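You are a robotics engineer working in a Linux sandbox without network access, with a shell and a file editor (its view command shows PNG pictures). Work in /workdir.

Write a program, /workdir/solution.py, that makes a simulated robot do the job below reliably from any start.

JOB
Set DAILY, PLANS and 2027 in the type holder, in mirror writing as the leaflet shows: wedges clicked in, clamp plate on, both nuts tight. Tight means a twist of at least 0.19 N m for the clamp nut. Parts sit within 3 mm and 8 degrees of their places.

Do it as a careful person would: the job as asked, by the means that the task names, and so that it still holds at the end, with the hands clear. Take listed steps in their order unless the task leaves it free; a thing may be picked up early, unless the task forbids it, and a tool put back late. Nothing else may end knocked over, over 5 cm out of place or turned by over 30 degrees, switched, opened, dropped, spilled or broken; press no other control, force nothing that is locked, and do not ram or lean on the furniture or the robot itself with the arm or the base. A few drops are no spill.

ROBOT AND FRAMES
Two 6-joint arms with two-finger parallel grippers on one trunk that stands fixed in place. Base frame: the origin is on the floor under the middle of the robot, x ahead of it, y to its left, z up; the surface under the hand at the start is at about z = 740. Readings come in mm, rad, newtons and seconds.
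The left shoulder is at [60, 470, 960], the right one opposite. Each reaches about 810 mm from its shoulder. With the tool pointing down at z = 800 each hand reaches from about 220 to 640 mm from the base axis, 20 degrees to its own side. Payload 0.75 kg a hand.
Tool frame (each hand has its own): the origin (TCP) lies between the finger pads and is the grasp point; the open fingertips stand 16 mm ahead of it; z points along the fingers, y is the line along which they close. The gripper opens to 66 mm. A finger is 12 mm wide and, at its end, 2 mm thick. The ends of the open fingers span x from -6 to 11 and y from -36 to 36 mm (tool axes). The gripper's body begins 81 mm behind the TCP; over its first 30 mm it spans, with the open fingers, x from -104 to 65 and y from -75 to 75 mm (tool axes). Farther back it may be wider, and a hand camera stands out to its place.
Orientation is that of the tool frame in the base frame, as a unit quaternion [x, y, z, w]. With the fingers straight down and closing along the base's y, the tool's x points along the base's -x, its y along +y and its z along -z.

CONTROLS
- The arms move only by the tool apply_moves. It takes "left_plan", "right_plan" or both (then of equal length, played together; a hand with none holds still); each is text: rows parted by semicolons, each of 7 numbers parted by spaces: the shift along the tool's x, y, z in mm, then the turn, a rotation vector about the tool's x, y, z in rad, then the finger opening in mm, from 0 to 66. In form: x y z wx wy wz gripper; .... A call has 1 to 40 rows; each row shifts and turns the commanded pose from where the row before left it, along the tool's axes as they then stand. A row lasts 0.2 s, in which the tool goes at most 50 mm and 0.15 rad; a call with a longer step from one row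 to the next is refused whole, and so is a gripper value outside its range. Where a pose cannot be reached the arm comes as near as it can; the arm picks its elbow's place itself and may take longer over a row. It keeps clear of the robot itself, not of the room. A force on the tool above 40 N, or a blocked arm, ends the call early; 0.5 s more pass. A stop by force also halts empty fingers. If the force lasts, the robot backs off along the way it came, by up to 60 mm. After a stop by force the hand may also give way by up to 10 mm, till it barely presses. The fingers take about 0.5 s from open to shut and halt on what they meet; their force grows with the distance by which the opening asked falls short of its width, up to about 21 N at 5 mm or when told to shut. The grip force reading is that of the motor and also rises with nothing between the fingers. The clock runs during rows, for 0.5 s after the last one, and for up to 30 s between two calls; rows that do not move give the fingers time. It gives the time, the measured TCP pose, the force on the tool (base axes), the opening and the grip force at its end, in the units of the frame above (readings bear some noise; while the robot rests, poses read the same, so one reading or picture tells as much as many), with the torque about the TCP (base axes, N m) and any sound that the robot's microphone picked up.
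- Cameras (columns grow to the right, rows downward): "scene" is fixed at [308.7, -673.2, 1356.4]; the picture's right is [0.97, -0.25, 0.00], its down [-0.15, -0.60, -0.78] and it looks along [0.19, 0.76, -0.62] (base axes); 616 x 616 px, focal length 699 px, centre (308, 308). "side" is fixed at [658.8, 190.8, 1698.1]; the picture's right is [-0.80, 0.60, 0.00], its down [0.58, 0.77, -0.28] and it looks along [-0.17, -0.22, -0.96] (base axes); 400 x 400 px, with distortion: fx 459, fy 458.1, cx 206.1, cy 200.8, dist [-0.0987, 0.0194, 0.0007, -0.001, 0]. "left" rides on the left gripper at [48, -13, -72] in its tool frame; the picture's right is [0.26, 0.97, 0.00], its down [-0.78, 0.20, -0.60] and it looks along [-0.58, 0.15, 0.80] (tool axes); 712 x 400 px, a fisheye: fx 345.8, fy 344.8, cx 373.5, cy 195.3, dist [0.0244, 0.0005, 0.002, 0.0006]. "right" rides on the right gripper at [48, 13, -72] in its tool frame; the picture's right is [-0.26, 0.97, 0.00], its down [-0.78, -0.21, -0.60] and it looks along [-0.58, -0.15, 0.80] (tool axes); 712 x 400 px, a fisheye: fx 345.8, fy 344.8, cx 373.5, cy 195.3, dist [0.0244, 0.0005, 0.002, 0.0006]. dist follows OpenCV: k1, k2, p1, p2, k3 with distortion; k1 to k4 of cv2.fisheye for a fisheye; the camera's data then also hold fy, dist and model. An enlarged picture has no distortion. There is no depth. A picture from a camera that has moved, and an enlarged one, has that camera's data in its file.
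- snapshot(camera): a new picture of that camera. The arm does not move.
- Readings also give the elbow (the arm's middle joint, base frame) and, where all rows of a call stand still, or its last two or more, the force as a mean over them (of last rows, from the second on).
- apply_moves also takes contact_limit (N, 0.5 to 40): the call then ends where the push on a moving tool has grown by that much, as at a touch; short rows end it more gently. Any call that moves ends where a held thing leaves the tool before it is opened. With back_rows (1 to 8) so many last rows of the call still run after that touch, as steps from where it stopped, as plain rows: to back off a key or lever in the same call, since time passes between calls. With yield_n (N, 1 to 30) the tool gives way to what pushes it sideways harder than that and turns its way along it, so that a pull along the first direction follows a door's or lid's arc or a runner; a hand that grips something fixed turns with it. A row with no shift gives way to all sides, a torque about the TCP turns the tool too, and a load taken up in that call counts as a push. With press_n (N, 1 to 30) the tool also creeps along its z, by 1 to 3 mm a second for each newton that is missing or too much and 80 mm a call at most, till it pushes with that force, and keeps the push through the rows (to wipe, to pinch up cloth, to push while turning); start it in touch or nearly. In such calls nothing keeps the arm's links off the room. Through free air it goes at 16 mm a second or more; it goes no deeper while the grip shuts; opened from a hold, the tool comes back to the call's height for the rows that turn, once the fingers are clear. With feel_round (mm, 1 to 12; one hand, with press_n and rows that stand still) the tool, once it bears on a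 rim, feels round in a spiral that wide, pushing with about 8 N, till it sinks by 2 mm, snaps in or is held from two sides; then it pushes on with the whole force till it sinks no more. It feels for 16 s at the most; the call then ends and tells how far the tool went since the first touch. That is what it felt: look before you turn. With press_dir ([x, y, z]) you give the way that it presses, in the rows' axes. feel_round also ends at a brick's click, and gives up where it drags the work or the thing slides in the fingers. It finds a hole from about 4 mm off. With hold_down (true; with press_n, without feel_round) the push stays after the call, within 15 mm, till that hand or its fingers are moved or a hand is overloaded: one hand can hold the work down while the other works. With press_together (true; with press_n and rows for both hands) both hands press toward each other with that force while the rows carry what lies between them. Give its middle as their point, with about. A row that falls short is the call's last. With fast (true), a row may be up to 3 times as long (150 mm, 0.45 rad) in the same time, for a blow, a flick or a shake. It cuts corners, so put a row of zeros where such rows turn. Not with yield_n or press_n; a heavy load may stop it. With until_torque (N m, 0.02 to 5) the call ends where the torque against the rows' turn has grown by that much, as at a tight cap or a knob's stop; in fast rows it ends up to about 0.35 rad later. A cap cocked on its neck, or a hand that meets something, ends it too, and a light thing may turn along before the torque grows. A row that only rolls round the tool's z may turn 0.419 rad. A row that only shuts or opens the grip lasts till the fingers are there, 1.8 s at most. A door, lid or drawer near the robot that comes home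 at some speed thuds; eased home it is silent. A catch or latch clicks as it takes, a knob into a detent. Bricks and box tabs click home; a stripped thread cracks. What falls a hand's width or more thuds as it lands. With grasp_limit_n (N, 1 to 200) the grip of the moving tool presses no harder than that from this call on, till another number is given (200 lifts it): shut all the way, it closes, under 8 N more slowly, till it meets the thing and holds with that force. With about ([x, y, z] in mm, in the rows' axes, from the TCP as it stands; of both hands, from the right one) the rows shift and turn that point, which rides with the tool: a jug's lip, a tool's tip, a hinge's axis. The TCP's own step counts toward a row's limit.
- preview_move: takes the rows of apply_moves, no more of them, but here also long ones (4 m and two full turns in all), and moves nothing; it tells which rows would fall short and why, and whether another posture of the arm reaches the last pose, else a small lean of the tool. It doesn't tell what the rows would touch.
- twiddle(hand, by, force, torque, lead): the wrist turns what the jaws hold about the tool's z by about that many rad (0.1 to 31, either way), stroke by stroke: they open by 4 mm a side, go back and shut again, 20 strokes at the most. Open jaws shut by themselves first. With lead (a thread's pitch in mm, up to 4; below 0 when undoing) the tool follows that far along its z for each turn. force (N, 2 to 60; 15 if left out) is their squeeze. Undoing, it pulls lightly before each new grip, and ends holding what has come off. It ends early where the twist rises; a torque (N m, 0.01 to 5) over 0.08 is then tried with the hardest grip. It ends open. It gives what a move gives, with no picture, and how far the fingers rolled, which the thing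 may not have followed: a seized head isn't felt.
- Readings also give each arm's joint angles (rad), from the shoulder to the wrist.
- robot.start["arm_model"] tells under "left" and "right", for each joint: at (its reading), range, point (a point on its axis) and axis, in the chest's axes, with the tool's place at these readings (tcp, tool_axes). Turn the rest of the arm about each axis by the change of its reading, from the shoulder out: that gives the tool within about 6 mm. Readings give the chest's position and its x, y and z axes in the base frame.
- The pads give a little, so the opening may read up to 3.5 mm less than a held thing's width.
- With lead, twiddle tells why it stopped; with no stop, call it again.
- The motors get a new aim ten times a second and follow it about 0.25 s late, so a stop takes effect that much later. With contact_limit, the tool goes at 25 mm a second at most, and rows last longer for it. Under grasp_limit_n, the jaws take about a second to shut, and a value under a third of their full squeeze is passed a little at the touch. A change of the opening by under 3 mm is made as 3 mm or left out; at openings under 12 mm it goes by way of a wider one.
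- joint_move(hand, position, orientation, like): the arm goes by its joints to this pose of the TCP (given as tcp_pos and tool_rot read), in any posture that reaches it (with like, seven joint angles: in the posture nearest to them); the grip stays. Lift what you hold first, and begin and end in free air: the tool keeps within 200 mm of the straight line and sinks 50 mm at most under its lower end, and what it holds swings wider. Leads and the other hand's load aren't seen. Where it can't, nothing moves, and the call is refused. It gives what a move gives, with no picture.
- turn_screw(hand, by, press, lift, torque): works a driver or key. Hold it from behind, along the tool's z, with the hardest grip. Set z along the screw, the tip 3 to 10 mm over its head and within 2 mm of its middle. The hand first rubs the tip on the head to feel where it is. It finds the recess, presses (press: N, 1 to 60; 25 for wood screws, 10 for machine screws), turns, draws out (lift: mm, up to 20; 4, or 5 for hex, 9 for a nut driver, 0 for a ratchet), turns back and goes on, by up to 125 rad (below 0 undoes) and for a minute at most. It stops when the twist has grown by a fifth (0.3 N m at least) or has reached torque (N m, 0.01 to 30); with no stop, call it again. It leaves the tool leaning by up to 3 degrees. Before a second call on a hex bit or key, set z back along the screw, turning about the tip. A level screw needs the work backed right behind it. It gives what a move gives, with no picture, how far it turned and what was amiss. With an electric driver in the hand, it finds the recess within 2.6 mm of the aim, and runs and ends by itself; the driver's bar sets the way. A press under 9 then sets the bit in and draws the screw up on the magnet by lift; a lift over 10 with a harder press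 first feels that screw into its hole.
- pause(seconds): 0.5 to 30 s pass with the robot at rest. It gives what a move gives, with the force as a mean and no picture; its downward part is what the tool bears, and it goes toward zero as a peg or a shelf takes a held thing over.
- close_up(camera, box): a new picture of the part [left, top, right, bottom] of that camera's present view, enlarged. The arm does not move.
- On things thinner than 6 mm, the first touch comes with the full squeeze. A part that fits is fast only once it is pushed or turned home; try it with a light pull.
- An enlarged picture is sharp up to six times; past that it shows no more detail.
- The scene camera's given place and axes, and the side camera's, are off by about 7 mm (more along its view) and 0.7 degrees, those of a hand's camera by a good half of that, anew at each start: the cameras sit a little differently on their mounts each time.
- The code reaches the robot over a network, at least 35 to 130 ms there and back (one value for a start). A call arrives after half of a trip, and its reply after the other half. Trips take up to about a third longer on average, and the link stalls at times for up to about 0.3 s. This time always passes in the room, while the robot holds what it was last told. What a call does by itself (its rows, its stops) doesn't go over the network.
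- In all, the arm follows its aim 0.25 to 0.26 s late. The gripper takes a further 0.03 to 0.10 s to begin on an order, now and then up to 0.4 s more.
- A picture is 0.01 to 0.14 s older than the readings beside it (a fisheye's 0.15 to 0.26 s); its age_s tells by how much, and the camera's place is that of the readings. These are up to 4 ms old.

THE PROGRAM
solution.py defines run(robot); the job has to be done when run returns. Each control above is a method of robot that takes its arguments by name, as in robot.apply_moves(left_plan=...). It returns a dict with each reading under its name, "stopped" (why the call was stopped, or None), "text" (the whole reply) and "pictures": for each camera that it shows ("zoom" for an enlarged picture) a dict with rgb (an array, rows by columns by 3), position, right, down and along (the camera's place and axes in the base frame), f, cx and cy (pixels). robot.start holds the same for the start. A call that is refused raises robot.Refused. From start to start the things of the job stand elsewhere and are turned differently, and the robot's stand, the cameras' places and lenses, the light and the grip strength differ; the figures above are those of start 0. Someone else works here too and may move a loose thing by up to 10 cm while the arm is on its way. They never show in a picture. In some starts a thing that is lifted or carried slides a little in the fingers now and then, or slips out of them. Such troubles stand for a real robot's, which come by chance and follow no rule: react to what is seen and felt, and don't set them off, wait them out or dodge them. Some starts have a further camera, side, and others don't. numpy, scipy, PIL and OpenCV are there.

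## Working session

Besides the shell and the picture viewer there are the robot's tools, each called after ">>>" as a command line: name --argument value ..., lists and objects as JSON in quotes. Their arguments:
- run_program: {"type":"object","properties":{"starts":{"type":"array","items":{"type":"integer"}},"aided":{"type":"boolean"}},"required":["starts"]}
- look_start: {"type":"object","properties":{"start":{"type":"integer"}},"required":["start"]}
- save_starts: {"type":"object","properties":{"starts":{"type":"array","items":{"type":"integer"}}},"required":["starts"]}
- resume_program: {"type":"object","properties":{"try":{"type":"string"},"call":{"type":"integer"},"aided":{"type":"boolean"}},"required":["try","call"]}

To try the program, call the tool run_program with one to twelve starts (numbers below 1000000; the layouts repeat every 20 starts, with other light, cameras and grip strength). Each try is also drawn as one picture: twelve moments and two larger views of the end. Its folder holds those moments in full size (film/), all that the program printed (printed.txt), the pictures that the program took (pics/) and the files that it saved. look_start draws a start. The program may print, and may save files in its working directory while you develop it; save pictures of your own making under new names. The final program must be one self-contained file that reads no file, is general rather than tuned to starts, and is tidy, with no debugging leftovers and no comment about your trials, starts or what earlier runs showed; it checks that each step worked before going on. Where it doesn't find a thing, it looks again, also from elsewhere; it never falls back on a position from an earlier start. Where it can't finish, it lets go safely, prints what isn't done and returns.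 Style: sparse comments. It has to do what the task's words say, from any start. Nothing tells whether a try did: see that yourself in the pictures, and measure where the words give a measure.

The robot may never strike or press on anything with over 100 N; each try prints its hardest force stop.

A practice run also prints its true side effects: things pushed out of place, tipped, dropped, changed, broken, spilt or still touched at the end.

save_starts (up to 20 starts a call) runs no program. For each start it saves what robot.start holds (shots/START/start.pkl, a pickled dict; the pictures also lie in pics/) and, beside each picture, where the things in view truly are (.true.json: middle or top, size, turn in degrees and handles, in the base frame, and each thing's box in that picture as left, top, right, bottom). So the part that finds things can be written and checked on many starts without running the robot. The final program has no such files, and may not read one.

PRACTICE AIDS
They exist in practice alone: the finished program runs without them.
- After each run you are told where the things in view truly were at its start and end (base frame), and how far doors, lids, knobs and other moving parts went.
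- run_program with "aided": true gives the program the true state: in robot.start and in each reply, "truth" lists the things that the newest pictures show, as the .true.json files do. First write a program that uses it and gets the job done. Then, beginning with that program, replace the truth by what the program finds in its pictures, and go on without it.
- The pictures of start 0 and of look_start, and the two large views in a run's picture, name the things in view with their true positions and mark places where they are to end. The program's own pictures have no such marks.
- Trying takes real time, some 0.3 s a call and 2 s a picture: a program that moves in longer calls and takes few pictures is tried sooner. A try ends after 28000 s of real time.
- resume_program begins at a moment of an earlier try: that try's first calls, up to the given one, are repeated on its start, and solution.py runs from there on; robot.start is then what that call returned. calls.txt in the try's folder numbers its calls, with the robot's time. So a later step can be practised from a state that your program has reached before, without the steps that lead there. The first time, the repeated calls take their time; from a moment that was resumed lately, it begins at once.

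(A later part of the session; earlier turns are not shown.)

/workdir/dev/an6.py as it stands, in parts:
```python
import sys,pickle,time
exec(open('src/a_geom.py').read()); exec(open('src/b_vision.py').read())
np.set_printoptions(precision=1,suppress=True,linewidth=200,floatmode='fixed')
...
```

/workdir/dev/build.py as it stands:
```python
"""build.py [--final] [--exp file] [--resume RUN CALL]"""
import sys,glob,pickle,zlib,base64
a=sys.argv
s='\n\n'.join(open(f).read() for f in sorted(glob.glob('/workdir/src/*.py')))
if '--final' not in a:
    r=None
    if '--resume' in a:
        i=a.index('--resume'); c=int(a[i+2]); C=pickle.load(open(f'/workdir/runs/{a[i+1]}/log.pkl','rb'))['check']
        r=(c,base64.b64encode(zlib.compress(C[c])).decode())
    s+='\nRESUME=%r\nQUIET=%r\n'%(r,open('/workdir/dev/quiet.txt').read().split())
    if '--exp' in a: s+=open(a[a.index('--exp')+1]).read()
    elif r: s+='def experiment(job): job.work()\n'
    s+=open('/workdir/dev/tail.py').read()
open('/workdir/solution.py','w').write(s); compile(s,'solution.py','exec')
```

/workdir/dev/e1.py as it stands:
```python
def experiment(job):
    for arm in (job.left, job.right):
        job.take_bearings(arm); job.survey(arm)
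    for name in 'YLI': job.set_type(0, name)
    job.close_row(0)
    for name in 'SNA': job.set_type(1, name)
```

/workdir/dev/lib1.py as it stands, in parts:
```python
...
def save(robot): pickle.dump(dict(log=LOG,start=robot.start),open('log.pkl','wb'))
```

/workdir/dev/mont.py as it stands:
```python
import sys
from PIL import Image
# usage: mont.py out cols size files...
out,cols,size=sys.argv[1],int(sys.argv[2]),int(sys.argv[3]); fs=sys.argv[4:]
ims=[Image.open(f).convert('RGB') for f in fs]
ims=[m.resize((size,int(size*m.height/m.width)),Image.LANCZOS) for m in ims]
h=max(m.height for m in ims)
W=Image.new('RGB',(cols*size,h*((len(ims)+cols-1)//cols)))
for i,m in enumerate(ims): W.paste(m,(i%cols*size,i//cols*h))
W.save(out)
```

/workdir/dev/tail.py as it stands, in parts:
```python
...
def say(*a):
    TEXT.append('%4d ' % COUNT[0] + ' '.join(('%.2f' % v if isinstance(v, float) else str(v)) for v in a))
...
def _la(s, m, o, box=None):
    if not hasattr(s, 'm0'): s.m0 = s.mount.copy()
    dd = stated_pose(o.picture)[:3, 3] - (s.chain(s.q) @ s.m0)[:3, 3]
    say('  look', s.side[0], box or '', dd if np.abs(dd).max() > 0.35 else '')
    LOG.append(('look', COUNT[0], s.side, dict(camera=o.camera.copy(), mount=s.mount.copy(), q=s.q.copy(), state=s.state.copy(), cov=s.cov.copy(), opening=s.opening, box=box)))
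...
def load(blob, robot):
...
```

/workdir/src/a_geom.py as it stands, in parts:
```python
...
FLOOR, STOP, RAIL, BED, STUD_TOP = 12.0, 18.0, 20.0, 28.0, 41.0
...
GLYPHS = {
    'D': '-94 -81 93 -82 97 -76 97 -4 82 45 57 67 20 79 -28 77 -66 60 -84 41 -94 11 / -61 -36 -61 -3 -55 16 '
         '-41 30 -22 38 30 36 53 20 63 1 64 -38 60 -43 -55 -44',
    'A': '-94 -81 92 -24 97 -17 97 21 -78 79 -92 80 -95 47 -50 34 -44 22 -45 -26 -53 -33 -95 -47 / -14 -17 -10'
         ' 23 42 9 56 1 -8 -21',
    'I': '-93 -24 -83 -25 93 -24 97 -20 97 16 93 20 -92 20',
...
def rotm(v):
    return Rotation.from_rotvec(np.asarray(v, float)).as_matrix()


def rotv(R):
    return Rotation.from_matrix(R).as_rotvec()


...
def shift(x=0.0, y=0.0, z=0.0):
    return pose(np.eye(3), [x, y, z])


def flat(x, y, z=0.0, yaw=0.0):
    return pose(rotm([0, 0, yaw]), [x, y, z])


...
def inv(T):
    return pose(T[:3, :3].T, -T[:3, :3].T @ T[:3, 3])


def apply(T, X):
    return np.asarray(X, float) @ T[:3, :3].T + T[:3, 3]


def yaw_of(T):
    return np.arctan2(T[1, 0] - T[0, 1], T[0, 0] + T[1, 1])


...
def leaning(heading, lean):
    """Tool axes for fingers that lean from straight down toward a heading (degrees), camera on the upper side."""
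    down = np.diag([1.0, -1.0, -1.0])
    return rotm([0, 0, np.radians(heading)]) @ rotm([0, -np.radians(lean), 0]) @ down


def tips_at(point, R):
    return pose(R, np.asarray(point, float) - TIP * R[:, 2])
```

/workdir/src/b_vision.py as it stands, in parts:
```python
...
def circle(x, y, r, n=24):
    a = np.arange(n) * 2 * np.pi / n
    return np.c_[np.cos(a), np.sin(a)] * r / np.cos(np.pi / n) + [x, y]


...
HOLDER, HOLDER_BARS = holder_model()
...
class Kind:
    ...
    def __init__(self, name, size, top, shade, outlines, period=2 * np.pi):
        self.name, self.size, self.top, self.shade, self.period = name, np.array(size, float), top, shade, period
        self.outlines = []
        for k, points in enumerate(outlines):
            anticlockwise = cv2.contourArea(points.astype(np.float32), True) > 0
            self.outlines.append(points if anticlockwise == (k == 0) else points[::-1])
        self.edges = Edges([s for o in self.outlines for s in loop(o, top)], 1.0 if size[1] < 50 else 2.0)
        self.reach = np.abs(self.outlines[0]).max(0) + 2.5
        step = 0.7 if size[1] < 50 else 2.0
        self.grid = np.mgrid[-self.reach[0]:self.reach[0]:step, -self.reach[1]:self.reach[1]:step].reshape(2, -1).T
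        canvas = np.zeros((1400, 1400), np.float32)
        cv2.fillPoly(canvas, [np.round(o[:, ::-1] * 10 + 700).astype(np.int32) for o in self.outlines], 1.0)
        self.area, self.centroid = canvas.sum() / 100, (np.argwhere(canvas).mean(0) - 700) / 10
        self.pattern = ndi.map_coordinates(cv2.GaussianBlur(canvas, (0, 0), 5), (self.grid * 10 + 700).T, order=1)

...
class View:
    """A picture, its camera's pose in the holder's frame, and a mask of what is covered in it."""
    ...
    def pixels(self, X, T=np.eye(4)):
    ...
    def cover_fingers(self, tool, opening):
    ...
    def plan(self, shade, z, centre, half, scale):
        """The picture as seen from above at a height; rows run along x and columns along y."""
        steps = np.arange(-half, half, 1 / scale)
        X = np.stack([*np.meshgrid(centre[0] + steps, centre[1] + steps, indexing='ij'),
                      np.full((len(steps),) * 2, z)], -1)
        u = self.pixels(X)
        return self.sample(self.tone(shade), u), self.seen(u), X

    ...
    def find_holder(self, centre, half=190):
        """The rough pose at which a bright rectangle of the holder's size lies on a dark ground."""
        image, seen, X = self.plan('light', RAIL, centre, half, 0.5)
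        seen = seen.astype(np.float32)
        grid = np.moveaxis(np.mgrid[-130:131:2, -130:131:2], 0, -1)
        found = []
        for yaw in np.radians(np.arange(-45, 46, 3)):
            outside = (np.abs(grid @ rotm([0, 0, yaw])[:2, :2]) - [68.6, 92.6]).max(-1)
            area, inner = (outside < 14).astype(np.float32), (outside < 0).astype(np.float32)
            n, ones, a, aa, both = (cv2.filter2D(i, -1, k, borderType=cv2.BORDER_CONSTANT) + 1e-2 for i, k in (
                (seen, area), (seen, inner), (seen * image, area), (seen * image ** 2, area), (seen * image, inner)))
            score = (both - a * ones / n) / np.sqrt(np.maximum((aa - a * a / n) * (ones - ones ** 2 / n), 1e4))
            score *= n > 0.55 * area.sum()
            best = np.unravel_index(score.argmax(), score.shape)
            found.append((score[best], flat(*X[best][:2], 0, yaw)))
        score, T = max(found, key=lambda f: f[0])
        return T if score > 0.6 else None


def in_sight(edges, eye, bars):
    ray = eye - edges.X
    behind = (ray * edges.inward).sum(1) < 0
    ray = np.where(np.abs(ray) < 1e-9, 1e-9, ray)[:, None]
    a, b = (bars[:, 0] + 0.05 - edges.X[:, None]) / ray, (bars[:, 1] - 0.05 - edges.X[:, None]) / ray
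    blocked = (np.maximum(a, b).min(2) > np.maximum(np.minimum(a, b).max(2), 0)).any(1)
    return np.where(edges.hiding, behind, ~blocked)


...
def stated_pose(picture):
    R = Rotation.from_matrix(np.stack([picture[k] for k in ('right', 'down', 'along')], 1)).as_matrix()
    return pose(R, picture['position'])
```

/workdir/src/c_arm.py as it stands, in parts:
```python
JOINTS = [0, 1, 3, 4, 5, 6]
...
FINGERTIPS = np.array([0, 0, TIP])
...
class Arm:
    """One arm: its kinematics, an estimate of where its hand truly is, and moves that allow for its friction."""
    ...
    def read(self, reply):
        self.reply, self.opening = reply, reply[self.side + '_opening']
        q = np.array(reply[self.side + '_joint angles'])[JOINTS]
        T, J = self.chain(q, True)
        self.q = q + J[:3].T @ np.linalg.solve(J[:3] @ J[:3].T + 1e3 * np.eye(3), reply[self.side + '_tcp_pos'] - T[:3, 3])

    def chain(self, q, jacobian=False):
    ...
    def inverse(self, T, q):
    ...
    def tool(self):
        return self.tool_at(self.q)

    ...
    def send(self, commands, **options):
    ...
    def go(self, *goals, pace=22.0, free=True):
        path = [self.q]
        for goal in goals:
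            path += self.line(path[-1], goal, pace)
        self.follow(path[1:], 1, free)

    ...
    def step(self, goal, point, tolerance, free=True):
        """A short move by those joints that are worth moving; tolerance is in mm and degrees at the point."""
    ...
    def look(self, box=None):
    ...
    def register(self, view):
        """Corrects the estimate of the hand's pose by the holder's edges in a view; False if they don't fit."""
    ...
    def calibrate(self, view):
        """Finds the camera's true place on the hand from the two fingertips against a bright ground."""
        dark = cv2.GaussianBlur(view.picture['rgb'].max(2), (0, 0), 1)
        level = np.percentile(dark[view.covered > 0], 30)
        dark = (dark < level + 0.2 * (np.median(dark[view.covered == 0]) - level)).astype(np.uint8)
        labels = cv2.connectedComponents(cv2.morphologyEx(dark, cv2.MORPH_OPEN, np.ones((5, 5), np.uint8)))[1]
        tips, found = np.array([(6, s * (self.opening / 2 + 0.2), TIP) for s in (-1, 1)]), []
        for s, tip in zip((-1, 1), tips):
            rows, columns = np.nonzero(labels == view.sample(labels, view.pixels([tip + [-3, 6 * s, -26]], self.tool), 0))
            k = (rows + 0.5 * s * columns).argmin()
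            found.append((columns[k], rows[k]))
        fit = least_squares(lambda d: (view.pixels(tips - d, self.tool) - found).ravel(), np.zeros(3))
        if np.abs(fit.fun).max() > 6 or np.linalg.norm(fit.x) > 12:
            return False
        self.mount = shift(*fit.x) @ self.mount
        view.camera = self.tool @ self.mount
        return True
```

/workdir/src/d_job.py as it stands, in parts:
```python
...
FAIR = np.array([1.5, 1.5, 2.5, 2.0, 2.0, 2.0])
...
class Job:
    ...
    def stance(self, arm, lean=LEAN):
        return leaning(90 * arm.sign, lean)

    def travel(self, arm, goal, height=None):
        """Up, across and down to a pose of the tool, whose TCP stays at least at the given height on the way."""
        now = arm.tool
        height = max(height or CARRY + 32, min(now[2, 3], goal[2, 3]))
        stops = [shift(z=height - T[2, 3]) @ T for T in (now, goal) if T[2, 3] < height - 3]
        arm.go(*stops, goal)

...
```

>>> run_program --starts '[0]'

```text
start 0: the program ran to its end; ended at 37 s after 25 calls; force stops 0; side effects: none; picture: runs/009_start0/film.png
truly, at the start (base frame, mm): type holder middle [485.0, 0.0, 769.0], turned -90.0 degrees; letter y block middle [440.0, -208.0, 764.0], turned -90.0 degrees; letter l block middle [440.0, 266.0, 764.0], turned -90.0 degrees; letter i block middle [505.0, -324.0, 764.0], turned -90.0 degrees; letter a block middle [505.0, 150.0, 764.0], turned -90.0 degrees; letter d block middle [440.0, -324.0, 764.0], turned -90.0 degrees; letter s block middle [440.0, 150.0, 764.0], turned -90.0 degrees; letter n block middle [505.0, -208.0, 764.0], turned -90.0 degrees; letter a block middle [505.0, 266.0, 764.0], turned -90.0 degrees; letter l block middle [440.0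, -150.0, 764.0], turned -90.0 degrees; letter p block middle [440.0, 324.0, 764.0], turned -90.0 degrees; figure seven block middle [505.0, -266.0, 764.0], turned -90.0 degrees; figure two block middle [505.0, 208.0, 764.0], turned -90.0 degrees; figure zero block middle [440.0, -266.0, 764.0], turned -90.0 degrees; figure two block middle [440.0, 208.0, 764.0], turned -90.0 degrees; clamp plate middle [606.0, 220.0, 757.0], turned 0.0 degrees
truly, at the end (base frame, mm): type holder middle [485.0, 0.0, 769.0], turned -90.0 degrees; letter y block middle [440.0, -208.0, 764.0], turned -90.0 degrees; letter l block middle [440.0, 266.0, 764.0], turned -90.0 degrees; letter i block middle [505.0, -324.0, 764.0], turned -90.0 degrees; letter a block middle [505.0, 150.0, 764.0], turned -90.0 degrees; letter d block middle [440.0, -324.0, 764.0], turned -90.0 degrees; letter s block middle [440.0, 150.0, 764.0], turned -90.0 degrees; letter n block middle [505.0, -208.0, 764.0], turned -90.0 degrees; letter a block middle [505.0, 266.0, 764.0], turned -90.0 degrees; letter l block middle [440.0, -150.0, 764.0], turned -90.0 degrees; letter p block middle [440.0, 324.0, 764.0], turned -90.0 degrees; figure seven block middle [505.0, -266.0, 764.0], turned -90.0 degrees; figure two block middle [505.0, 208.0, 764.0], turned -90.0 degrees; figure zero block middle [440.0, -266.0, 764.0], turned -90.0 degrees; figure two block middle [440.0, 208.0, 764.0], turned -90.0 degrees; clamp plate middle [606.0, 220.0, 757.0], turned 0.0 degrees
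Traceback (most recent call last):
  File "solution.py", line 926, in run
    elif 'experiment' in globals(): experiment(Job(P))
                                    ~~~~~~~~~~^^^^^^^^
  File "solution.py", line 821, in experiment
    job.take_bearings(arm); job.survey(arm)
    ~~~~~~~~~~~~~~~~~^^^^^
  File "solution.py", line 851, in g
    o = f(s, *a, **k)
  File "solution.py", line 658, in take_bearings
    raise Failed('the type holder was not found')
<run_path>.Failed: the type holder was not found

calls 25 real 74 cpu 3
```

```bash
cd /workdir; head -24 runs/009_start0/log.txt; ls runs/009_start0/pics/*.png | head -9;  python3 dev/mont.py /tmp/m.png 2 600 runs/009_start0/pics/003_left.png runs/009_start0/pics/005_zoom.png
```

```text
   0 == take_bearings left
   1    mv r 23 tip [ -71.3 -289.2  139.6] err [-1.3  0.8 -0.4] dq [-1 -4 10 13 -7 -8] 
   2    mv l 23 tip [ -8.3  28.2 168.7] err [ 1.7 -1.8 -1.3] dq [ 0  8 -9  4 -3  2] 
   3   look l  [-1.3  0.6 -0.3]
   4    mv l 11 tip [ -0.1  15.6 102.4] err [-0.1  0.6  2.4] dq [ 0 -8  7 -2 -4 -4] 
   5   look l [243, 20, 503, 280] [-1.4  0.6 -0.2]
   5   cal left True [ 49.6 -17.5 -71.1]
   6   look l  [-1.4  0.6 -0.3]
   6   reg l False 39 0.05 d [0.0 0.0 0.0] [0.0 0.0 0.0]
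   7    mv l 7 tip [-40.1 -38.6 166.0] err [-0.1  1.4 -4.0] dq [  2   0  11 -10  -9   7] 
   8   look l  [-1.2  0.7 -0.3]
   9    mv l 7 tip [  0.7  15.5 100.4] err [0.7 0.5 0.4] dq [ -1  16 -36  -2  28   2] 
  10   look l [243, 20, 503, 280] [-1.1  0.6 -0.6]
  10   cal left True [ 49.6 -17.5 -71.1]
  11   look l  [-1.1  0.5 -0.7]
  11   reg l False 30 0.03 d [0.0 0.0 0.0] [0.0 0.0 0.0]
  12    mv l 8 tip [-30.8 109.1 172.0] err [-0.8 -0.9  2.0] dq [ 3 -2 -2 -5 -1  9] 
  13   look l  [-1.1  0.6 -0.3]
  14    mv l 7 tip [ -0.6  15.1 102.3] err [-0.6  0.1  2.3] dq [ 0 -7  7  2 -4  2] 
  15   look l [243, 20, 503, 280] [-1.3  0.8 -0.4]
  15   cal left True [ 49.6 -17.5 -71.1]
  16   look l  [-1.3  0.8 -0.3]
  16   reg l False 31 0.04 d [0.0 0.0 0.0] [0.0 0.0 0.0]
  17    mv l 7 tip [ 51.5  78.5 171.3] err [ 1.5 -1.5  1.3] dq [-3  4 -9  8  1 -4] 
runs/009_start0/pics/000_left.png
runs/009_start0/pics/000_right.png
runs/009_start0/pics/000_scene.png
runs/009_start0/pics/000_side.png
runs/009_start0/pics/005_left.png
runs/009_start0/pics/007_zoom.png
runs/009_start0/pics/008_left.png
runs/009_start0/pics/011_left.png
runs/009_start0/pics/013_zoom.pngTraceback (most recent call last):
  File "/workdir/dev/mont.py", line 5, in <module>
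    ims=[Image.open(f).convert('RGB') for f in fs]
         ~~~~~~~~~~^^^
    fp = builtins.open(filename, "rb")
FileNotFoundError: [Errno 2] No such file or directory: 'runs/009_start0/pics/003_left.png'
```

View /tmp/m.png

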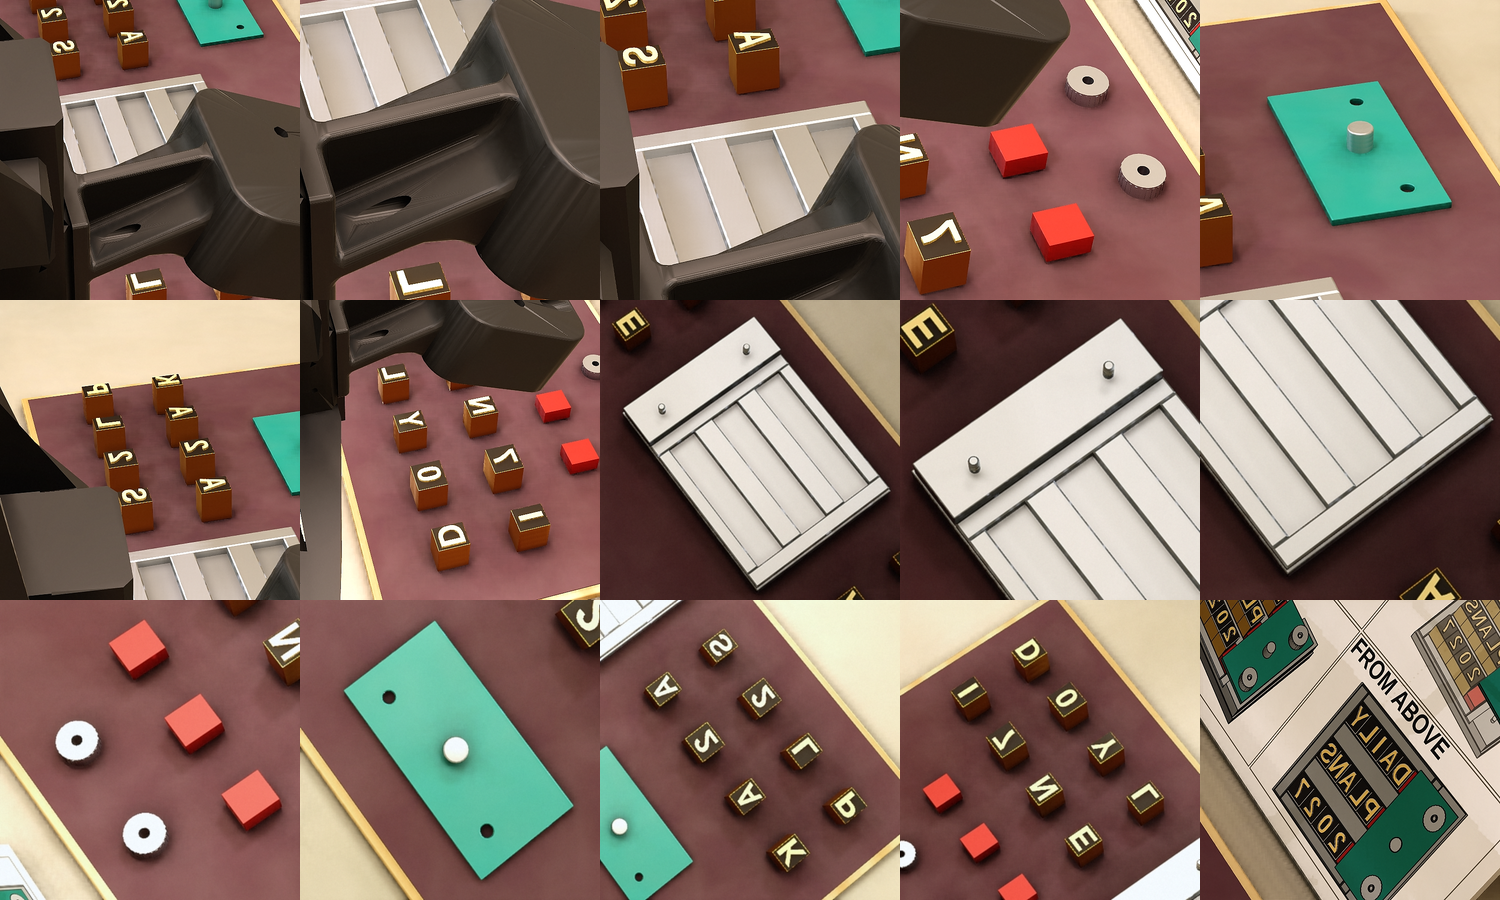

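```bash
cd /workdir; cat > dev/ld.py <<'E'
import sys,pickle,time,glob,json,os
from PIL import Image
for _f in sorted(glob.glob('/workdir/src/*.py')): exec(compile(open(_f).read(),_f,'exec'))
np.set_printoptions(precision=1,suppress=True,linewidth=200,floatmode='fixed')
class Run:
    def __init__(s,name):
        s.dir=glob.glob('/workdir/runs/%s*'%name)[0]; D=pickle.load(open(s.dir+'/log.pkl','rb')); s.log,s.check=D['log'],D['check']
        fs=[f for f in sorted(glob.glob(s.dir+'/pics/*.png'),key=lambda f:int(os.path.basename(f).split('_')[0])) if not os.path.basename(f).startswith('000_')]
        cs=[e[1] for e in s.log if e[0]=='call' and e[2] in('snapshot','close_up')]
        s.file=dict(zip(cs[::-1],fs[::-1])); s.by={}
        for e in s.log: s.by.setdefault(e[0],{})[e[1]]=e
    def pic(s,c):
        f=s.file[c]; p=json.load(open(f[:-4]+'.json')); p['rgb']=np.array(Image.open(f).convert('RGB')); return p
    def view(s,c,reg=True):
        L=s.by['look'][c][3]; R=s.by.get('reg',{}).get(c)
        v=View(s.pic(c),(R[3] if R and reg else L)['camera'].copy())
        if R: v.covered=np.unpackbits(R[3]['covered'])[:v.covered.size].reshape(v.covered.shape)
        else: v.cover_fingers(L['camera']@inv(L['mount']),L['opening'])
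        return v
def draw(v,items=None,sc=1.0,mask=True):
    im=v.picture['rgb'].copy()
    if mask: im[cv2.morphologyEx(v.covered,cv2.MORPH_GRADIENT,np.ones((2,2),np.uint8))>0]=(0,0,255)
    im=cv2.resize(im,None,fx=sc,fy=sc,interpolation=cv2.INTER_CUBIC)
    if items is None: items=[(HOLDER.X[in_sight(HOLDER,v.camera[:3,3],HOLDER_BARS)],np.eye(4))]
    for X,T in items:
        for u in v.pixels(X,T):
            if np.abs(u).max()<3000: cv2.circle(im,tuple(int(round(a)) for a in ((u+.5)*sc-.5)*8),6,(0,255,0),-1,cv2.LINE_AA,3)
    return im
def sheet(ims,cols=2,out='/tmp/m.png'):
    h=max(i.shape[0] for i in ims); w=max(i.shape[1] for i in ims); W=np.zeros((h*-(-len(ims)//cols),w*cols,3),np.uint8)
    for k,i in enumerate(ims): W[k//cols*h:k//cols*h+i.shape[0],k%cols*w:k%cols*w+i.shape[1]]=i
    Image.fromarray(W).save(out)
E
cat > dev/show.py <<'E'
# show.py RUN cols scale calls...   (negative scale: no overlay)
exec(open('/workdir/dev/ld.py').read())
r=Run(sys.argv[1]); sc=float(sys.argv[3]); ims=[]
for c in map(int,sys.argv[4:]):
    if c in r.by.get('look',{}) and sc>0: im=draw(r.view(c),sc=sc)
    else: im=cv2.resize(r.pic(c)['rgb'],None,fx=abs(sc),fy=abs(sc),interpolation=cv2.INTER_AREA if abs(sc)<1 else cv2.INTER_CUBIC)
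    cv2.putText(im,str(c),(4,18),0,0.6,(255,255,255),2); ims.append(im)
sheet(ims,int(sys.argv[2]))
E
python3 dev/show.py 009 2 0.9 3 6; cat runs/009_start0/pics/008_left.json; python3 - <<'E'
exec(open('/workdir/dev/ld.py').read())
class R: start=pickle.load(open('shots/0/start.pkl','rb'))
a=Arm(R,'left'); print(a.mount[:3,3],R.start['left_tcp_pos'],a.home[:3,3],a.at*1e3,a.q*1e3)
r=Run('009')
for c in (1,2,4,7):
    rep=r.by['call'][c][4]; a.read(rep); T=a.chain(a.q); print(np.degrees(rotv(T[:3,:3]@Rotation.from_quat(rep['left_tool_rot']).as_matrix().T)),(a.q-np.array(rep['left_joint angles'])[JOINTS])*1e3)
E
```

```text
{"position": [326.0, -49.3, 953.0], "right": [-0.9551, -0.2689, 0.124], "down": [-0.2538, 0.9592, 0.1246], "along": [-0.1525, 0.0876, -0.9844], "f": 345.8, "cx": 373.5, "cy": 195.3, "fy": 344.8, "dist": [0.0244, 0.0005, 0.002, 0.0006], "model": "fisheye", "age_s": 0.191}[ 49.6 -13.1 -73.0] [319.5, 152.4, 1056.9] [ 319.2  152.2 1057.0] [ 885.9  188.7 1338.7    0.7 1636.1  883.1] [ 885.7  188.4 1339.4   -0.6 1635.1  883.0]
[ 0.0 -0.1  0.0] [-0.0  0.6  0.4 -0.0 -0.0  0.0]
[-0.0  0.1  0.1] [-0.9  0.2 -0.0 -0.3 -0.2 -0.0]
[-0.0  0.0 -0.0] [-0.4 -0.8 -0.5 -0.0 -0.1 -0.0]
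[-0.0  0.1 -0.0] [-0.0  0.6 -0.5  0.0 -0.6  0.0]
```

View /tmp/m.png

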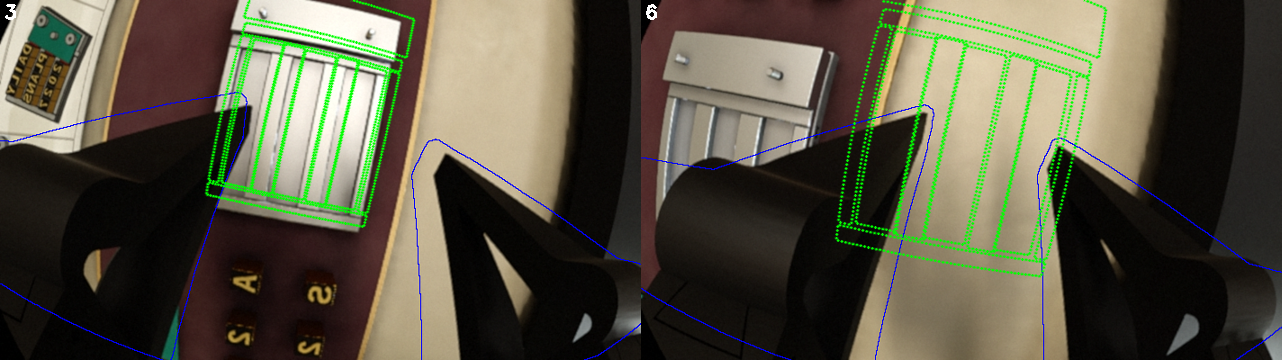

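```bash
cd /workdir; python3 - <<'E'
s=open('src/b_vision.py').read()
a=s.index("        image, seen, X = self.plan('light', RAIL"); b=s.index("def in_sight(")
s=s[:a]+'''        image, seen, X = self.plan('light', RAIL, centre, half, 0.5)
        image, seen = np.log(image + 10) * seen, seen.astype(np.float32)
        grid = np.moveaxis(np.mgrid[-130:131:2, -130:131:2], 0, -1)
        found = []
        for yaw in np.radians(np.arange(-45, 46, 3)):
            local = grid @ rotm([0, 0, yaw])[:2, :2]
            contrasts = []
            for axis, sign in ((0, -1), (0, 1), (1, -1), (1, 1)):
                beyond = sign * local[..., axis] - HALF_SIZE[axis]
                band = (np.abs(beyond) < 12) & (np.abs(local[..., 1 - axis]) < HALF_SIZE[1 - axis])
                inner, outer = ((band & side).astype(np.float32) for side in (beyond < 0, beyond > 0))
                a, n, b, m = (cv2.filter2D(i, -1, k / k.sum(), borderType=cv2.BORDER_CONSTANT)
                              for k in (inner, outer) for i in (image, seen))
                contrasts.append((a / (n + 1e-3) - b / (m + 1e-3)) * (np.minimum(n, m) > 0.25))
            score = np.mean(contrasts, 0) + np.min(contrasts, 0)
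            best = np.unravel_index(score.argmax(), score.shape)
            found.append((score[best], flat(*X[best][:2], 0, yaw)))
        score, T = max(found, key=lambda f: f[0])
        return T if score > 0.6 else None


'''+s[b:]
open('src/b_vision.py','w').write(s)
s=open('src/a_geom.py').read()
s=s.replace("STUDS =","HALF_SIZE = (68.6, 92.6)\nSTUDS =")
open('src/a_geom.py','w').write(s)
s=open('src/c_arm.py').read()
s=s.replace("""        dark = cv2.GaussianBlur(view.picture['rgb'].max(2), (0, 0), 1)
""","""        self.mount = inv(self.chain(self.q)) @ stated_pose(view.picture)
        view.camera = self.tool @ self.mount
        dark = cv2.GaussianBlur(view.picture['rgb'].max(2), (0, 0), 1)
""")
open('src/c_arm.py','w').write(s)
s=open('dev/tail.py').read()
s=s.replace("s.m0 = s.mount.copy()","s.m0 = inv(s.chain(s.q)) @ stated_pose(o.picture)")
open('dev/tail.py','w').write(s)
E
python3 - <<'E'
exec(open('/workdir/dev/ld.py').read().replace("exec(compile(open(_f).read(),","exec(compile(open(_f).read().replace('return T if score > 0.6 else None','return score,T'),"))
r=Run('009')
for c in (3,6,8,13,18,23):
    v=r.view(c); t=time.time(); sc,T=v.find_holder(v.camera[:2,3]); H=flat(*r.by['look'][c][3]['state'][6:10])@T; print(c,'%.2f'%sc,H[:3,3],np.degrees(yaw_of(H)).round(),'%.1f'%(time.time()-t))
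E
python3 dev/build.py --exp dev/e1.py
```

```text
3 2.43 [476.9   6.3 749.0] 3.0 0.9
6 0.54 [ 282.1 -131.4  749.0] -30.0 0.9
8 0.46 [ 285.3 -190.4  749.0] -39.0 0.9
13 0.46 [ 282.5 -181.8  749.0] -33.0 0.9
18 0.42 [ 280.7 -207.7  749.0] -33.0 0.9
23 0.47 [ 275.8 -221.4  749.0] -24.0 0.9
```

```bash
cd /workdir; sed -i 's/return T if score > 0.6 else None/return T if score > 0.9 else None/' src/b_vision.py; python3 dev/build.py --exp dev/e1.py
```

```text
(no output)
```

>>> run_program --starts '[0]'

```text
start 0: the program ran to its end; ended at 63 s after 34 calls; force stops 0; side effects: ty is still touched; ty does not stay where it was left; picture: runs/010_start0/film.png
truly, at the start (base frame, mm): type holder middle [485.0, 0.0, 769.0], turned -90.0 degrees; letter y block middle [440.0, -208.0, 764.0], turned -90.0 degrees; letter l block middle [440.0, 266.0, 764.0], turned -90.0 degrees; letter i block middle [505.0, -324.0, 764.0], turned -90.0 degrees; letter a block middle [505.0, 150.0, 764.0], turned -90.0 degrees; letter d block middle [440.0, -324.0, 764.0], turned -90.0 degrees; letter s block middle [440.0, 150.0, 764.0], turned -90.0 degrees; letter n block middle [505.0, -208.0, 764.0], turned -90.0 degrees; letter a block middle [505.0, 266.0, 764.0], turned -90.0 degrees; letter l block middle [440.0, -150.0, 764.0], turned -90.0 degrees; letter p block middle [440.0, 324.0, 764.0], turned -90.0 degrees; figure seven block middle [505.0, -266.0, 764.0], turned -90.0 degrees; figure two block middle [505.0, 208.0, 764.0], turned -90.0 degrees; figure zero block middle [440.0, -266.0, 764.0], turned -90.0 degrees; figure two block middle [440.0, 208.0, 764.0], turned -90.0 degrees; clamp plate middle [606.0, 220.0, 757.0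], turned 0.0 degrees
truly, at the end (base frame, mm): type holder middle [485.0, 0.0, 769.0], turned -90.0 degrees; letter y block middle [533.0, -17.0, 812.0], turned -90.0 degrees; letter l block middle [440.0, 266.0, 764.0], turned -90.0 degrees; letter i block middle [505.0, -324.0, 764.0], turned -90.0 degrees; letter a block middle [505.0, 150.0, 764.0], turned -90.0 degrees; letter d block middle [440.0, -324.0, 764.0], turned -90.0 degrees; letter s block middle [440.0, 150.0, 764.0], turned -90.0 degrees; letter n block middle [505.0, -208.0, 764.0], turned -90.0 degrees; letter a block middle [505.0, 266.0, 764.0], turned -90.0 degrees; letter l block middle [440.0, -150.0, 764.0], turned -90.0 degrees; letter p block middle [440.0, 324.0, 764.0], turned -90.0 degrees; figure seven block middle [505.0, -266.0, 764.0], turned -90.0 degrees; figure two block middle [505.0, 208.0, 764.0], turned -90.0 degrees; figure zero block middle [440.0, -266.0, 764.0], turned -90.0 degrees; figure two block middle [440.0, 208.0, 764.0], turned -90.0 degrees; clamp plate middle [606.0, 220.0, 757.0], turned 0.0 degrees
 for name in 'YLI': job.set_type(0, name)
                       ~~~~~~~~~~~~^^^^^^^^^
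  File "solution.py", line 858, in g
    o = f(s, *a, **k)
  File "solution.py", line 805, in set_type
    self.insert(arm, part, self.pick(arm, part), ROWS[index][0], y)
    ~~~~~~~~~~~^^^^^^^^^^^^^^^^^^^^^^^^^^^^^^^^^^^^^^^^^^^^^^^^^^^^
  File "solution.py", line 858, in g
    o = f(s, *a, **k)
  File "solution.py", line 727, in insert
    held = self.check_hold(arm, kind, held)
  File "solution.py", line 719, in check_hold
    raise Failed('part not seen in hand')
<run_path>.Failed: part not seen in hand

calls 34 real 113 cpu 6
```

```bash
cd /workdir; cat runs/010_start0/log.txt | head -75 | cut -c1-330; python3 dev/show.py 010 2 1 6 18 26 34
```

```text
   0 == take_bearings left
   1    mv r 23 tip [ -71.3 -289.2  139.6] err [-1.3  0.8 -0.4] dq [-1 -4 10 13 -7 -8] 
   2    mv l 23 tip [ -8.3  28.2 168.7] err [ 1.7 -1.8 -1.3] dq [ 0  8 -9  4 -3  2] 
   3   look l  
   4    mv l 6 tip [ -0.4  12.6 104.2] err [-0.4 -2.4  4.2] dq [ 4 -6 -1  1 -3  0] 
   5   look l [243, 20, 503, 280] 
   5   cal left True [ 49.8 -17.6 -71.0]
   6   look l  
   6   reg l True 744 0.85 d [-9.0  1.4  4.4] [-0.2 -1.4  1.3]
   6 == survey left
   7    mv l 11 tip [-14.7 188.9 153.3] err [-2.7 -1.1  3.3] dq [  1 -14  15  14  -6  -8] 
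   8   look l [173, 0, 573, 400] 
   8   det S [-41.3 152.2   1.4] 0 0.98; 2 [-41.2 209.5   2.4] 0 0.97; L [-41.6 267.6   1.3] -1 0.95; P [-41.1 326.9   1.3] 0 0.96; A [ 22.8 152.2   1.5] 0 0.97; 2 [ 23.1 209.2   2.2] 0 0.96; A [ 23.4 266.8   2.5] 0 0.96; K [ 23.9 325.8   1.8] -1 0.97
   9    mv l 7 tip [-12.7 285.4 153.0] err [-0.7  0.4  3.0] dq [-2 -7  0  2  7  2] 
  10   look l [173, 0, 573, 400] 
  10   det S [-39.4 155.3  -0.4] 1 0.97; 2 [-39.3 212.1   0.8] -0 0.98; L [-38.9 269.2   2.6] -1 0.98; P [-38.7 326.4   3.4] -1 0.96; 2 [ 24.6 212.0   0.2] -0 0.97; A [ 24.9 268.9   1.6] 0 0.97; K [ 25.4 326.1   2.5] -0 0.96
  11    mv l 9 tip [113.6 218.0 146.3] err [-1.4  3.0 -3.7] dq [ -3  -6  21  -4 -10  -4] 
  12   look l [173, 0, 573, 400] 
  12   det K [ 23.1 323.0   1.3] -0 0.97; A [ 24.5 264.1   1.3] 1 0.98; A [ 26.1 148.8   0.8] 1 0.98
  12   det plate [125.4 219.7   0.2] 0 0.91
  12 == take_bearings right
  13    mv l 11 tip [-69.2 289.3 140.4] err [ 0.8 -0.7  0.4] dq [ 0  1 -2  4 -1 -4] 
  14    mv r 15 tip [ -9.9 -31.8 167.2] err [ 0.1 -1.8 -2.8] dq [-2  0  8 -1 -4  2] 
  15   look r  
  16    mv r 6 tip [  1.4 -15.8  98.7] err [ 1.4 -0.8 -1.3] dq [ -1   9 -14  -6   9   2] 
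  17   look r [243, 20, 503, 280] 
  17   cal right True [ 47.0  10.4 -70.2]
  18   look r  
  18   reg r True 609 0.84 d [ 5.5 -4.9  4.0] [1.9 1.1 5.9]
  18 == survey right
  19    mv r 11 tip [ -10.9 -188.4  155.5] err [1.1 1.6 5.5] dq [  1 -12   4   7  -9  -9] 
  20   look r [173, 0, 573, 400] 
  20   det D [ -50.0 -322.1    1.5] -1 0.97; 0 [ -49.7 -264.8    1.7] -2 0.98; Y [ -49.4 -207.7    1.8] 0 0.97; L [ -49.1 -150.8    2.5] -1 0.97; I [  14.3 -323.4    0.8] -1 0.98; 7 [  14.3 -265.3    2.0] -1 0.97; N [  14.4 -207.8    4.4] 0 0.97; E [  14.8 -151.1    3.7] -1 0.95
  20   det wedge [  84.0 -151.2    4.6] -0 0.99
  21    mv r 7 tip [ -12.4 -285.4  151.2] err [-0.4 -0.4  1.2] dq [ -3  -6   8   8  -4 -13] 
  22   look r [173, 0, 573, 400] [-0.3 -0.5  0.1]
  22   det D [ -52.1 -323.4    2.2] -0 0.97; 0 [ -51.9 -266.4    1.9] 0 0.99; Y [ -51.8 -209.1    1.4] -0 0.96; L [ -51.6 -152.1    1.5] 2 0.96; I [  11.9 -323.9    1.9] -1 0.98; 7 [  12.0 -266.5    2.8] -1 0.97; N [  12.2 -209.7    3.8] 1 0.96
  22   det wedge [  81.8 -209.8    3.7] 0 0.99
  23    mv r 9 tip [ 112.3 -216.6  149.6] err [-2.7 -1.6 -0.4] dq [ 1 -8 13 -8  3  8] 
  24   look r [173, 0, 573, 400] [-0.4 -0.2  0.5]
  24   det I [  15.1 -326.5    0.6] -1 0.99; E [  16.4 -155.6    0.7] -1 0.97
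  24   det wedge [  85.2 -269.6    3.2] -0 0.99; wedge [  85.7 -213.0    4.0] -0 0.99; wedge [  85.9 -156.3    3.1] -0 0.99
  24   det nut [ 144.1 -244.6    4.9] 0 1.00; nut [ 144.5 -176.1    4.2] -0 1.00
  24 == set_type 0 Y
  24 == pick right Y
  25    mv r 15 tip [ -48.1 -202.0   55.1] err [3.7 4.1 3.7] dq [ 4 -2 -9 12 -4 -2] 
  26   look r  
  26   det Y [ -51.8 -206.1    1.7] -0 0.97
  27    mv r 4 tip [ -51.8 -203.6   41.8] err [ 0.5  0.0 -0.7] dq [ 0  1  0  1 -4  1] 
  28    mv r 7 tip [ -51.5 -202.4   25.7] err [0.2 0.8 0.9] dq [ 3 -3  0 -2 -3  8] 
  29    mv r 5 tip [ -52.5 -200.4   21.8] err [-0.6  2.8  2.0] dq [ 7 -4 -1 -3 -1  9] 
  30    mv r 3 tip [ -54.1 -201.4   17.7] err [-2.4  1.6 -2.0] dq [ 5  5 -1  0  3  3] 
  31    mv r 3 tip [ -52.2 -202.2   19.7] err [-0.3  1.0 -0.2] dq [ 2  1 -1  2 -1 -7] 
  32   grip r 0 24.40 20.80
  32 == insert right Y 45.00 -18.60
  33    mv r 20 tip [ 46.7 -15.8  67.3] err [ 1.7 -1.1 -2.6] dq [ -1   8 -10  -7   2   2] 
  34   look r  [-0.5  0.3  0.0]
  34   reg r True 447 0.78 d [0.6 1.5 1.7] [ 0.5  0.1 -0.2]
  34   fit Y [ 47.0 -17.6  49.8] [ 0.0 -0.1 -0.6] moved [-0.3  0.5 -1.3] 0.64
  34 Traceback (most recent call last):
  File "solution.py", line 933, in run
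    elif 'experiment' in globals(): experiment(Job(P))
                                    ~~~~~~~~~~^^^^^^^^
  File "solution.py", line 829, in experiment
    for name in 'YLI': job.set_type(0, name)
                       ~~~~~~~~~~~~^^^^^^^^^
  File "solution.py", line 858, in g
    o = f(s, *a, **k)
  File "solution.py", line 805, in set_type
    self.insert(arm, part, self.pick(arm, part), ROWS[index][0], y)
    ~~~~~~~~~~~^^^^^^^^^^^^^^^^^^^^^^^^^^^^^^^^^^^^^^^^^^^^^^^^^^^^
  File "solution.py", line 858, in g
    o = f(s, *a, **k)
  File "solution.py", line 727, in insert
    held = self.check_hold(arm, kind, held)
```

View /tmp/m.png

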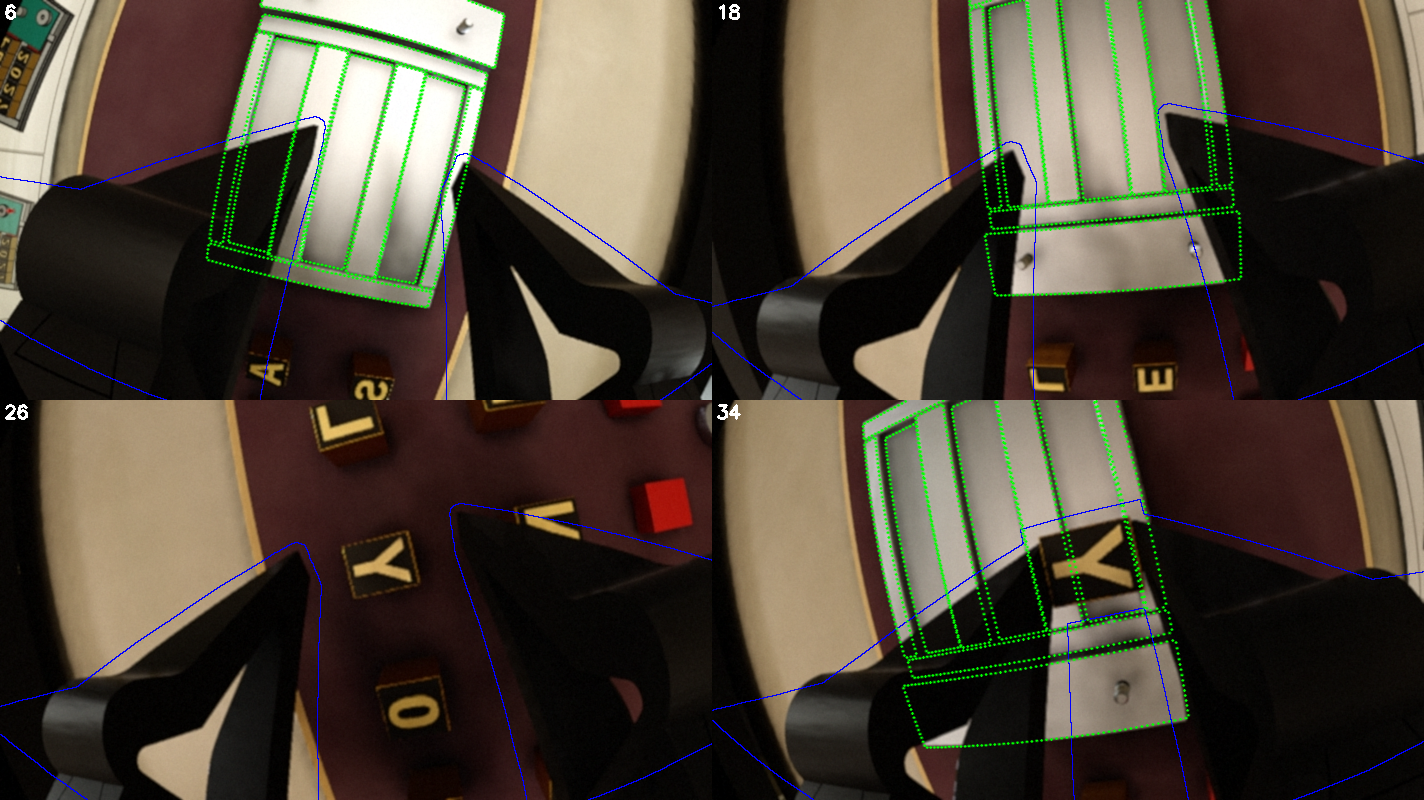

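```bash
cd /workdir; python3 - <<'E'
s=open('src/b_vision.py').read()
s=s.replace("""        self.reach = np.abs(self.outlines[0]).max(0) + 2.5
""","""        self.reach = self.size[:2] / 2 + (-1.3 if name in GLYPHS else 2.5)
""")
open('src/b_vision.py','w').write(s)
E
cat > dev/sv.py <<'E'
exec(open('/workdir/dev/ld.py').read())
r=Run(sys.argv[1]); a,b=int(sys.argv[2]),int(sys.argv[3]); I=lambda v:' '.join('%4d'%round(x*1e3) for x in v)
for c,e in r.by['follow'].items():
    if a<=c<=b:
        d=e[3]; print(c,e[2][0],'want',I(d['path'][-1]-d['q0']),'|got',I(d['q']-d['q0']),'|qc-q',I(d['qc']-d['q']))
E
python3 dev/sv.py 010 1 40
```

```text
1 r want -709 -200  812  647 -643  483 |got -710 -204  822  660 -651  475 |qc-q   -4    7    5  -10   -7   13
2 l want -193  447 -202  458 -573 1216 |got -194  456 -210  461 -576 1218 |qc-q   -5   -5    7    0  -11    3
4 l want    2  119   19   21 -143  -21 |got    6  113   18   22 -146  -21 |qc-q    1    3    5    0   -9   -5
7 l want -307 -357  476  109   81 -381 |got -306 -371  491  123   75 -389 |qc-q   -6  -15    0  -13    1    3
9 l want -213  -75  127    6   67 -211 |got -215  -82  127    8   74 -209 |qc-q   -3  -13    5  -14   -8   -1
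11 l want   78  488 -830  -83  250  266 |got   76  482 -809  -87  240  262 |qc-q    5    7  -19  -10    4    8
13 l want  -53 -620 1066  130 -349 -325 |got  -53 -619 1064  134 -350 -329 |qc-q   -4  -16    6  -12   -9    4
14 r want  484  495 -912 -203  120  711 |got  483  495 -904 -204  116  713 |qc-q    7    6  -10   -8   -1    9
16 r want  -26  241 -215   42   33 -150 |got  -27  250 -229   36   42 -148 |qc-q   -3   -3    7    1  -11   -7
19 r want -255 -454  642   35  -94 -241 |got -254 -467  646   42 -103 -250 |qc-q   -5  -17    4  -15    1    2
21 r want -212  -58  111   10   80 -205 |got -215  -64  119   18   76 -218 |qc-q   -1  -14   -3  -21    2   13
23 r want   91  525 -924  -80  301  308 |got   92  517 -911  -88  303  316 |qc-q    6    7  -17  -11   -2    4
25 r want  117 -376 1074  247 -644 -370 |got  120 -377 1065  259 -648 -372 |qc-q    2    7    8  -13   -7    5
27 r want    0   28    0    0    0  -15 |got    0   29    0    1   -4  -14 |qc-q    1    5    1  -13   -2    3
28 r want    0   42    0   35  -28  -48 |got    3   39    0   33  -31  -40 |qc-q   -1    8    1   -7   -6   -5
29 r want   -7   17    0   24    0  -35 |got    0   12   -1   21   -1  -26 |qc-q   -9   11    2   -5   -5  -12
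30 r want   -6    5    0    0    0   -6 |got   -2   10   -1    0    3   -3 |qc-q  -12    5    2   -7   -7  -12
31 r want   -5   -5    0    0    0    0 |got   -3   -4   -1    2   -1   -7 |qc-q  -12  -17    2  -10   -5    1
33 r want  247  477 -1149 -340  407  731 |got  246  486 -1159 -347  409  733 |qc-q    4   -2   16    2   -8  -13
```

```bash
cd /workdir; grep '==' runs/010_start0/log.txt | tail -4; cat > dev/e2.py <<'E'
def experiment(job):
    arm = job.right; R = job.robot
    I = lambda v: ' '.join('%4d' % round(x * 1e3) for x in v)
    arm.asked = 0
    job.travel(arm, tips_at([0, -72, 70], job.stance(arm)))
    qc = arm.inverse(arm.command, arm.q); say('before jm', I(qc - arm.q))
    C = arm.command
    arm.read(R.joint_move(hand='right', position=list(C[:3, 3]), orientation=list(Rotation.from_matrix(C[:3, :3]).as_quat()))); say('after jm', I(qc - arm.q))
    arm.send([C] * 3); say('after still', I(qc - arm.q))
    q0 = arm.q.copy(); base = qc.copy()
    def put(tag, n=2):
        a = arm.inverse(arm.command, arm.q)
        arm.send([arm.chain(a + (qc - a) * k / n) for k in range(1, n + 1)]); say(tag, 'cmd', I(qc - base), '| q', I(arm.q - q0), '| lead', I(qc - arm.q))
    for j in (0, 5, 3, 4):
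        qc[j] += 0.03; put('j%d up' % j, 5)
        arm.read(R.pause(seconds=2)); say('pause q', I(arm.q - q0))
        for k in range(8):
            qc[j] -= 0.005; put('j%d dn' % j)
        arm.read(R.pause(seconds=2)); say('pause q', I(arm.q - q0))
        qc[j] += 0.01; put('j%d back' % j)
    R.close_up(camera='scene', box=[150, 100, 500, 450])
    arm.go(tips_at([0, -72, 42], job.stance(arm)))
    def lead(tag): say(tag, 'lead', I(arm.inverse(arm.command, arm.q) - arm.q), 'tip', apply(arm.tool, FINGERTIPS), 'cmd-read', arm.command[:3, 3] - arm.chain(arm.q)[:3, 3], arm.reply['right_contact_force'])
    lead('hover')
    try: arm.send([shift(z=-2.0 * k) @ arm.command for k in range(1, 16)], contact_limit=5)
    except Interrupted as e: say(arm.reply['text'][-700:])
    lead('stop')
    arm.send([arm.command] * 3); lead('still')
    arm.send([shift(z=4.0 * k) @ arm.command for k in range(1, 12)]); lead('up')
    arm.go(tips_at([0, -72, 70], job.stance(arm))); lead('hi')
    arm.go(tips_at([0, -72, 42], job.stance(arm))); lead('hover')
    arm.step(tips_at([0, -72, 34], job.stance(arm)), FINGERTIPS, FAIR); lead('near')
    d = list(arm.tool[:3, :3].T @ [0, 0, -1.0])
    try: arm.send([arm.command] * 25, press_n=20, press_dir=d)
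    except Interrupted as e: pass
    say(arm.reply['text'][-900:]); lead('pressed')
    arm.register(job.look(arm)); lead('seen')
    arm.send([arm.command] * 3); lead('still')
    arm.send([shift(z=4.0 * k) @ arm.command for k in range(1, 12)]); lead('up')
    arm.go(tips_at([0, -72, 70], job.stance(arm))); lead('hi')
    arm.go(tips_at([0, -72, 42], job.stance(arm))); lead('hover')
    arm.register(job.look(arm)); lead('seen')
    arm.asked = 30
    job.travel(arm, tips_at([-130, -200, 110], leaning(165, 5)))
    R.close_up(camera='scene', box=[0, 50, 566, 616])
E
python3 dev/build.py --exp dev/e2.py --resume 010_start0 24; sed -n 22,26p runs/010_start0/calls.txt
```

```text
  18 == survey right
  24 == set_type 0 Y
  24 == pick right Y
  32 == insert right Y 45.00 -18.60
22 40.8 s close_up
23 44.0 s apply_moves
24 44.1 s close_up
25 48.5 s apply_moves
26 48.6 s snapshot
```

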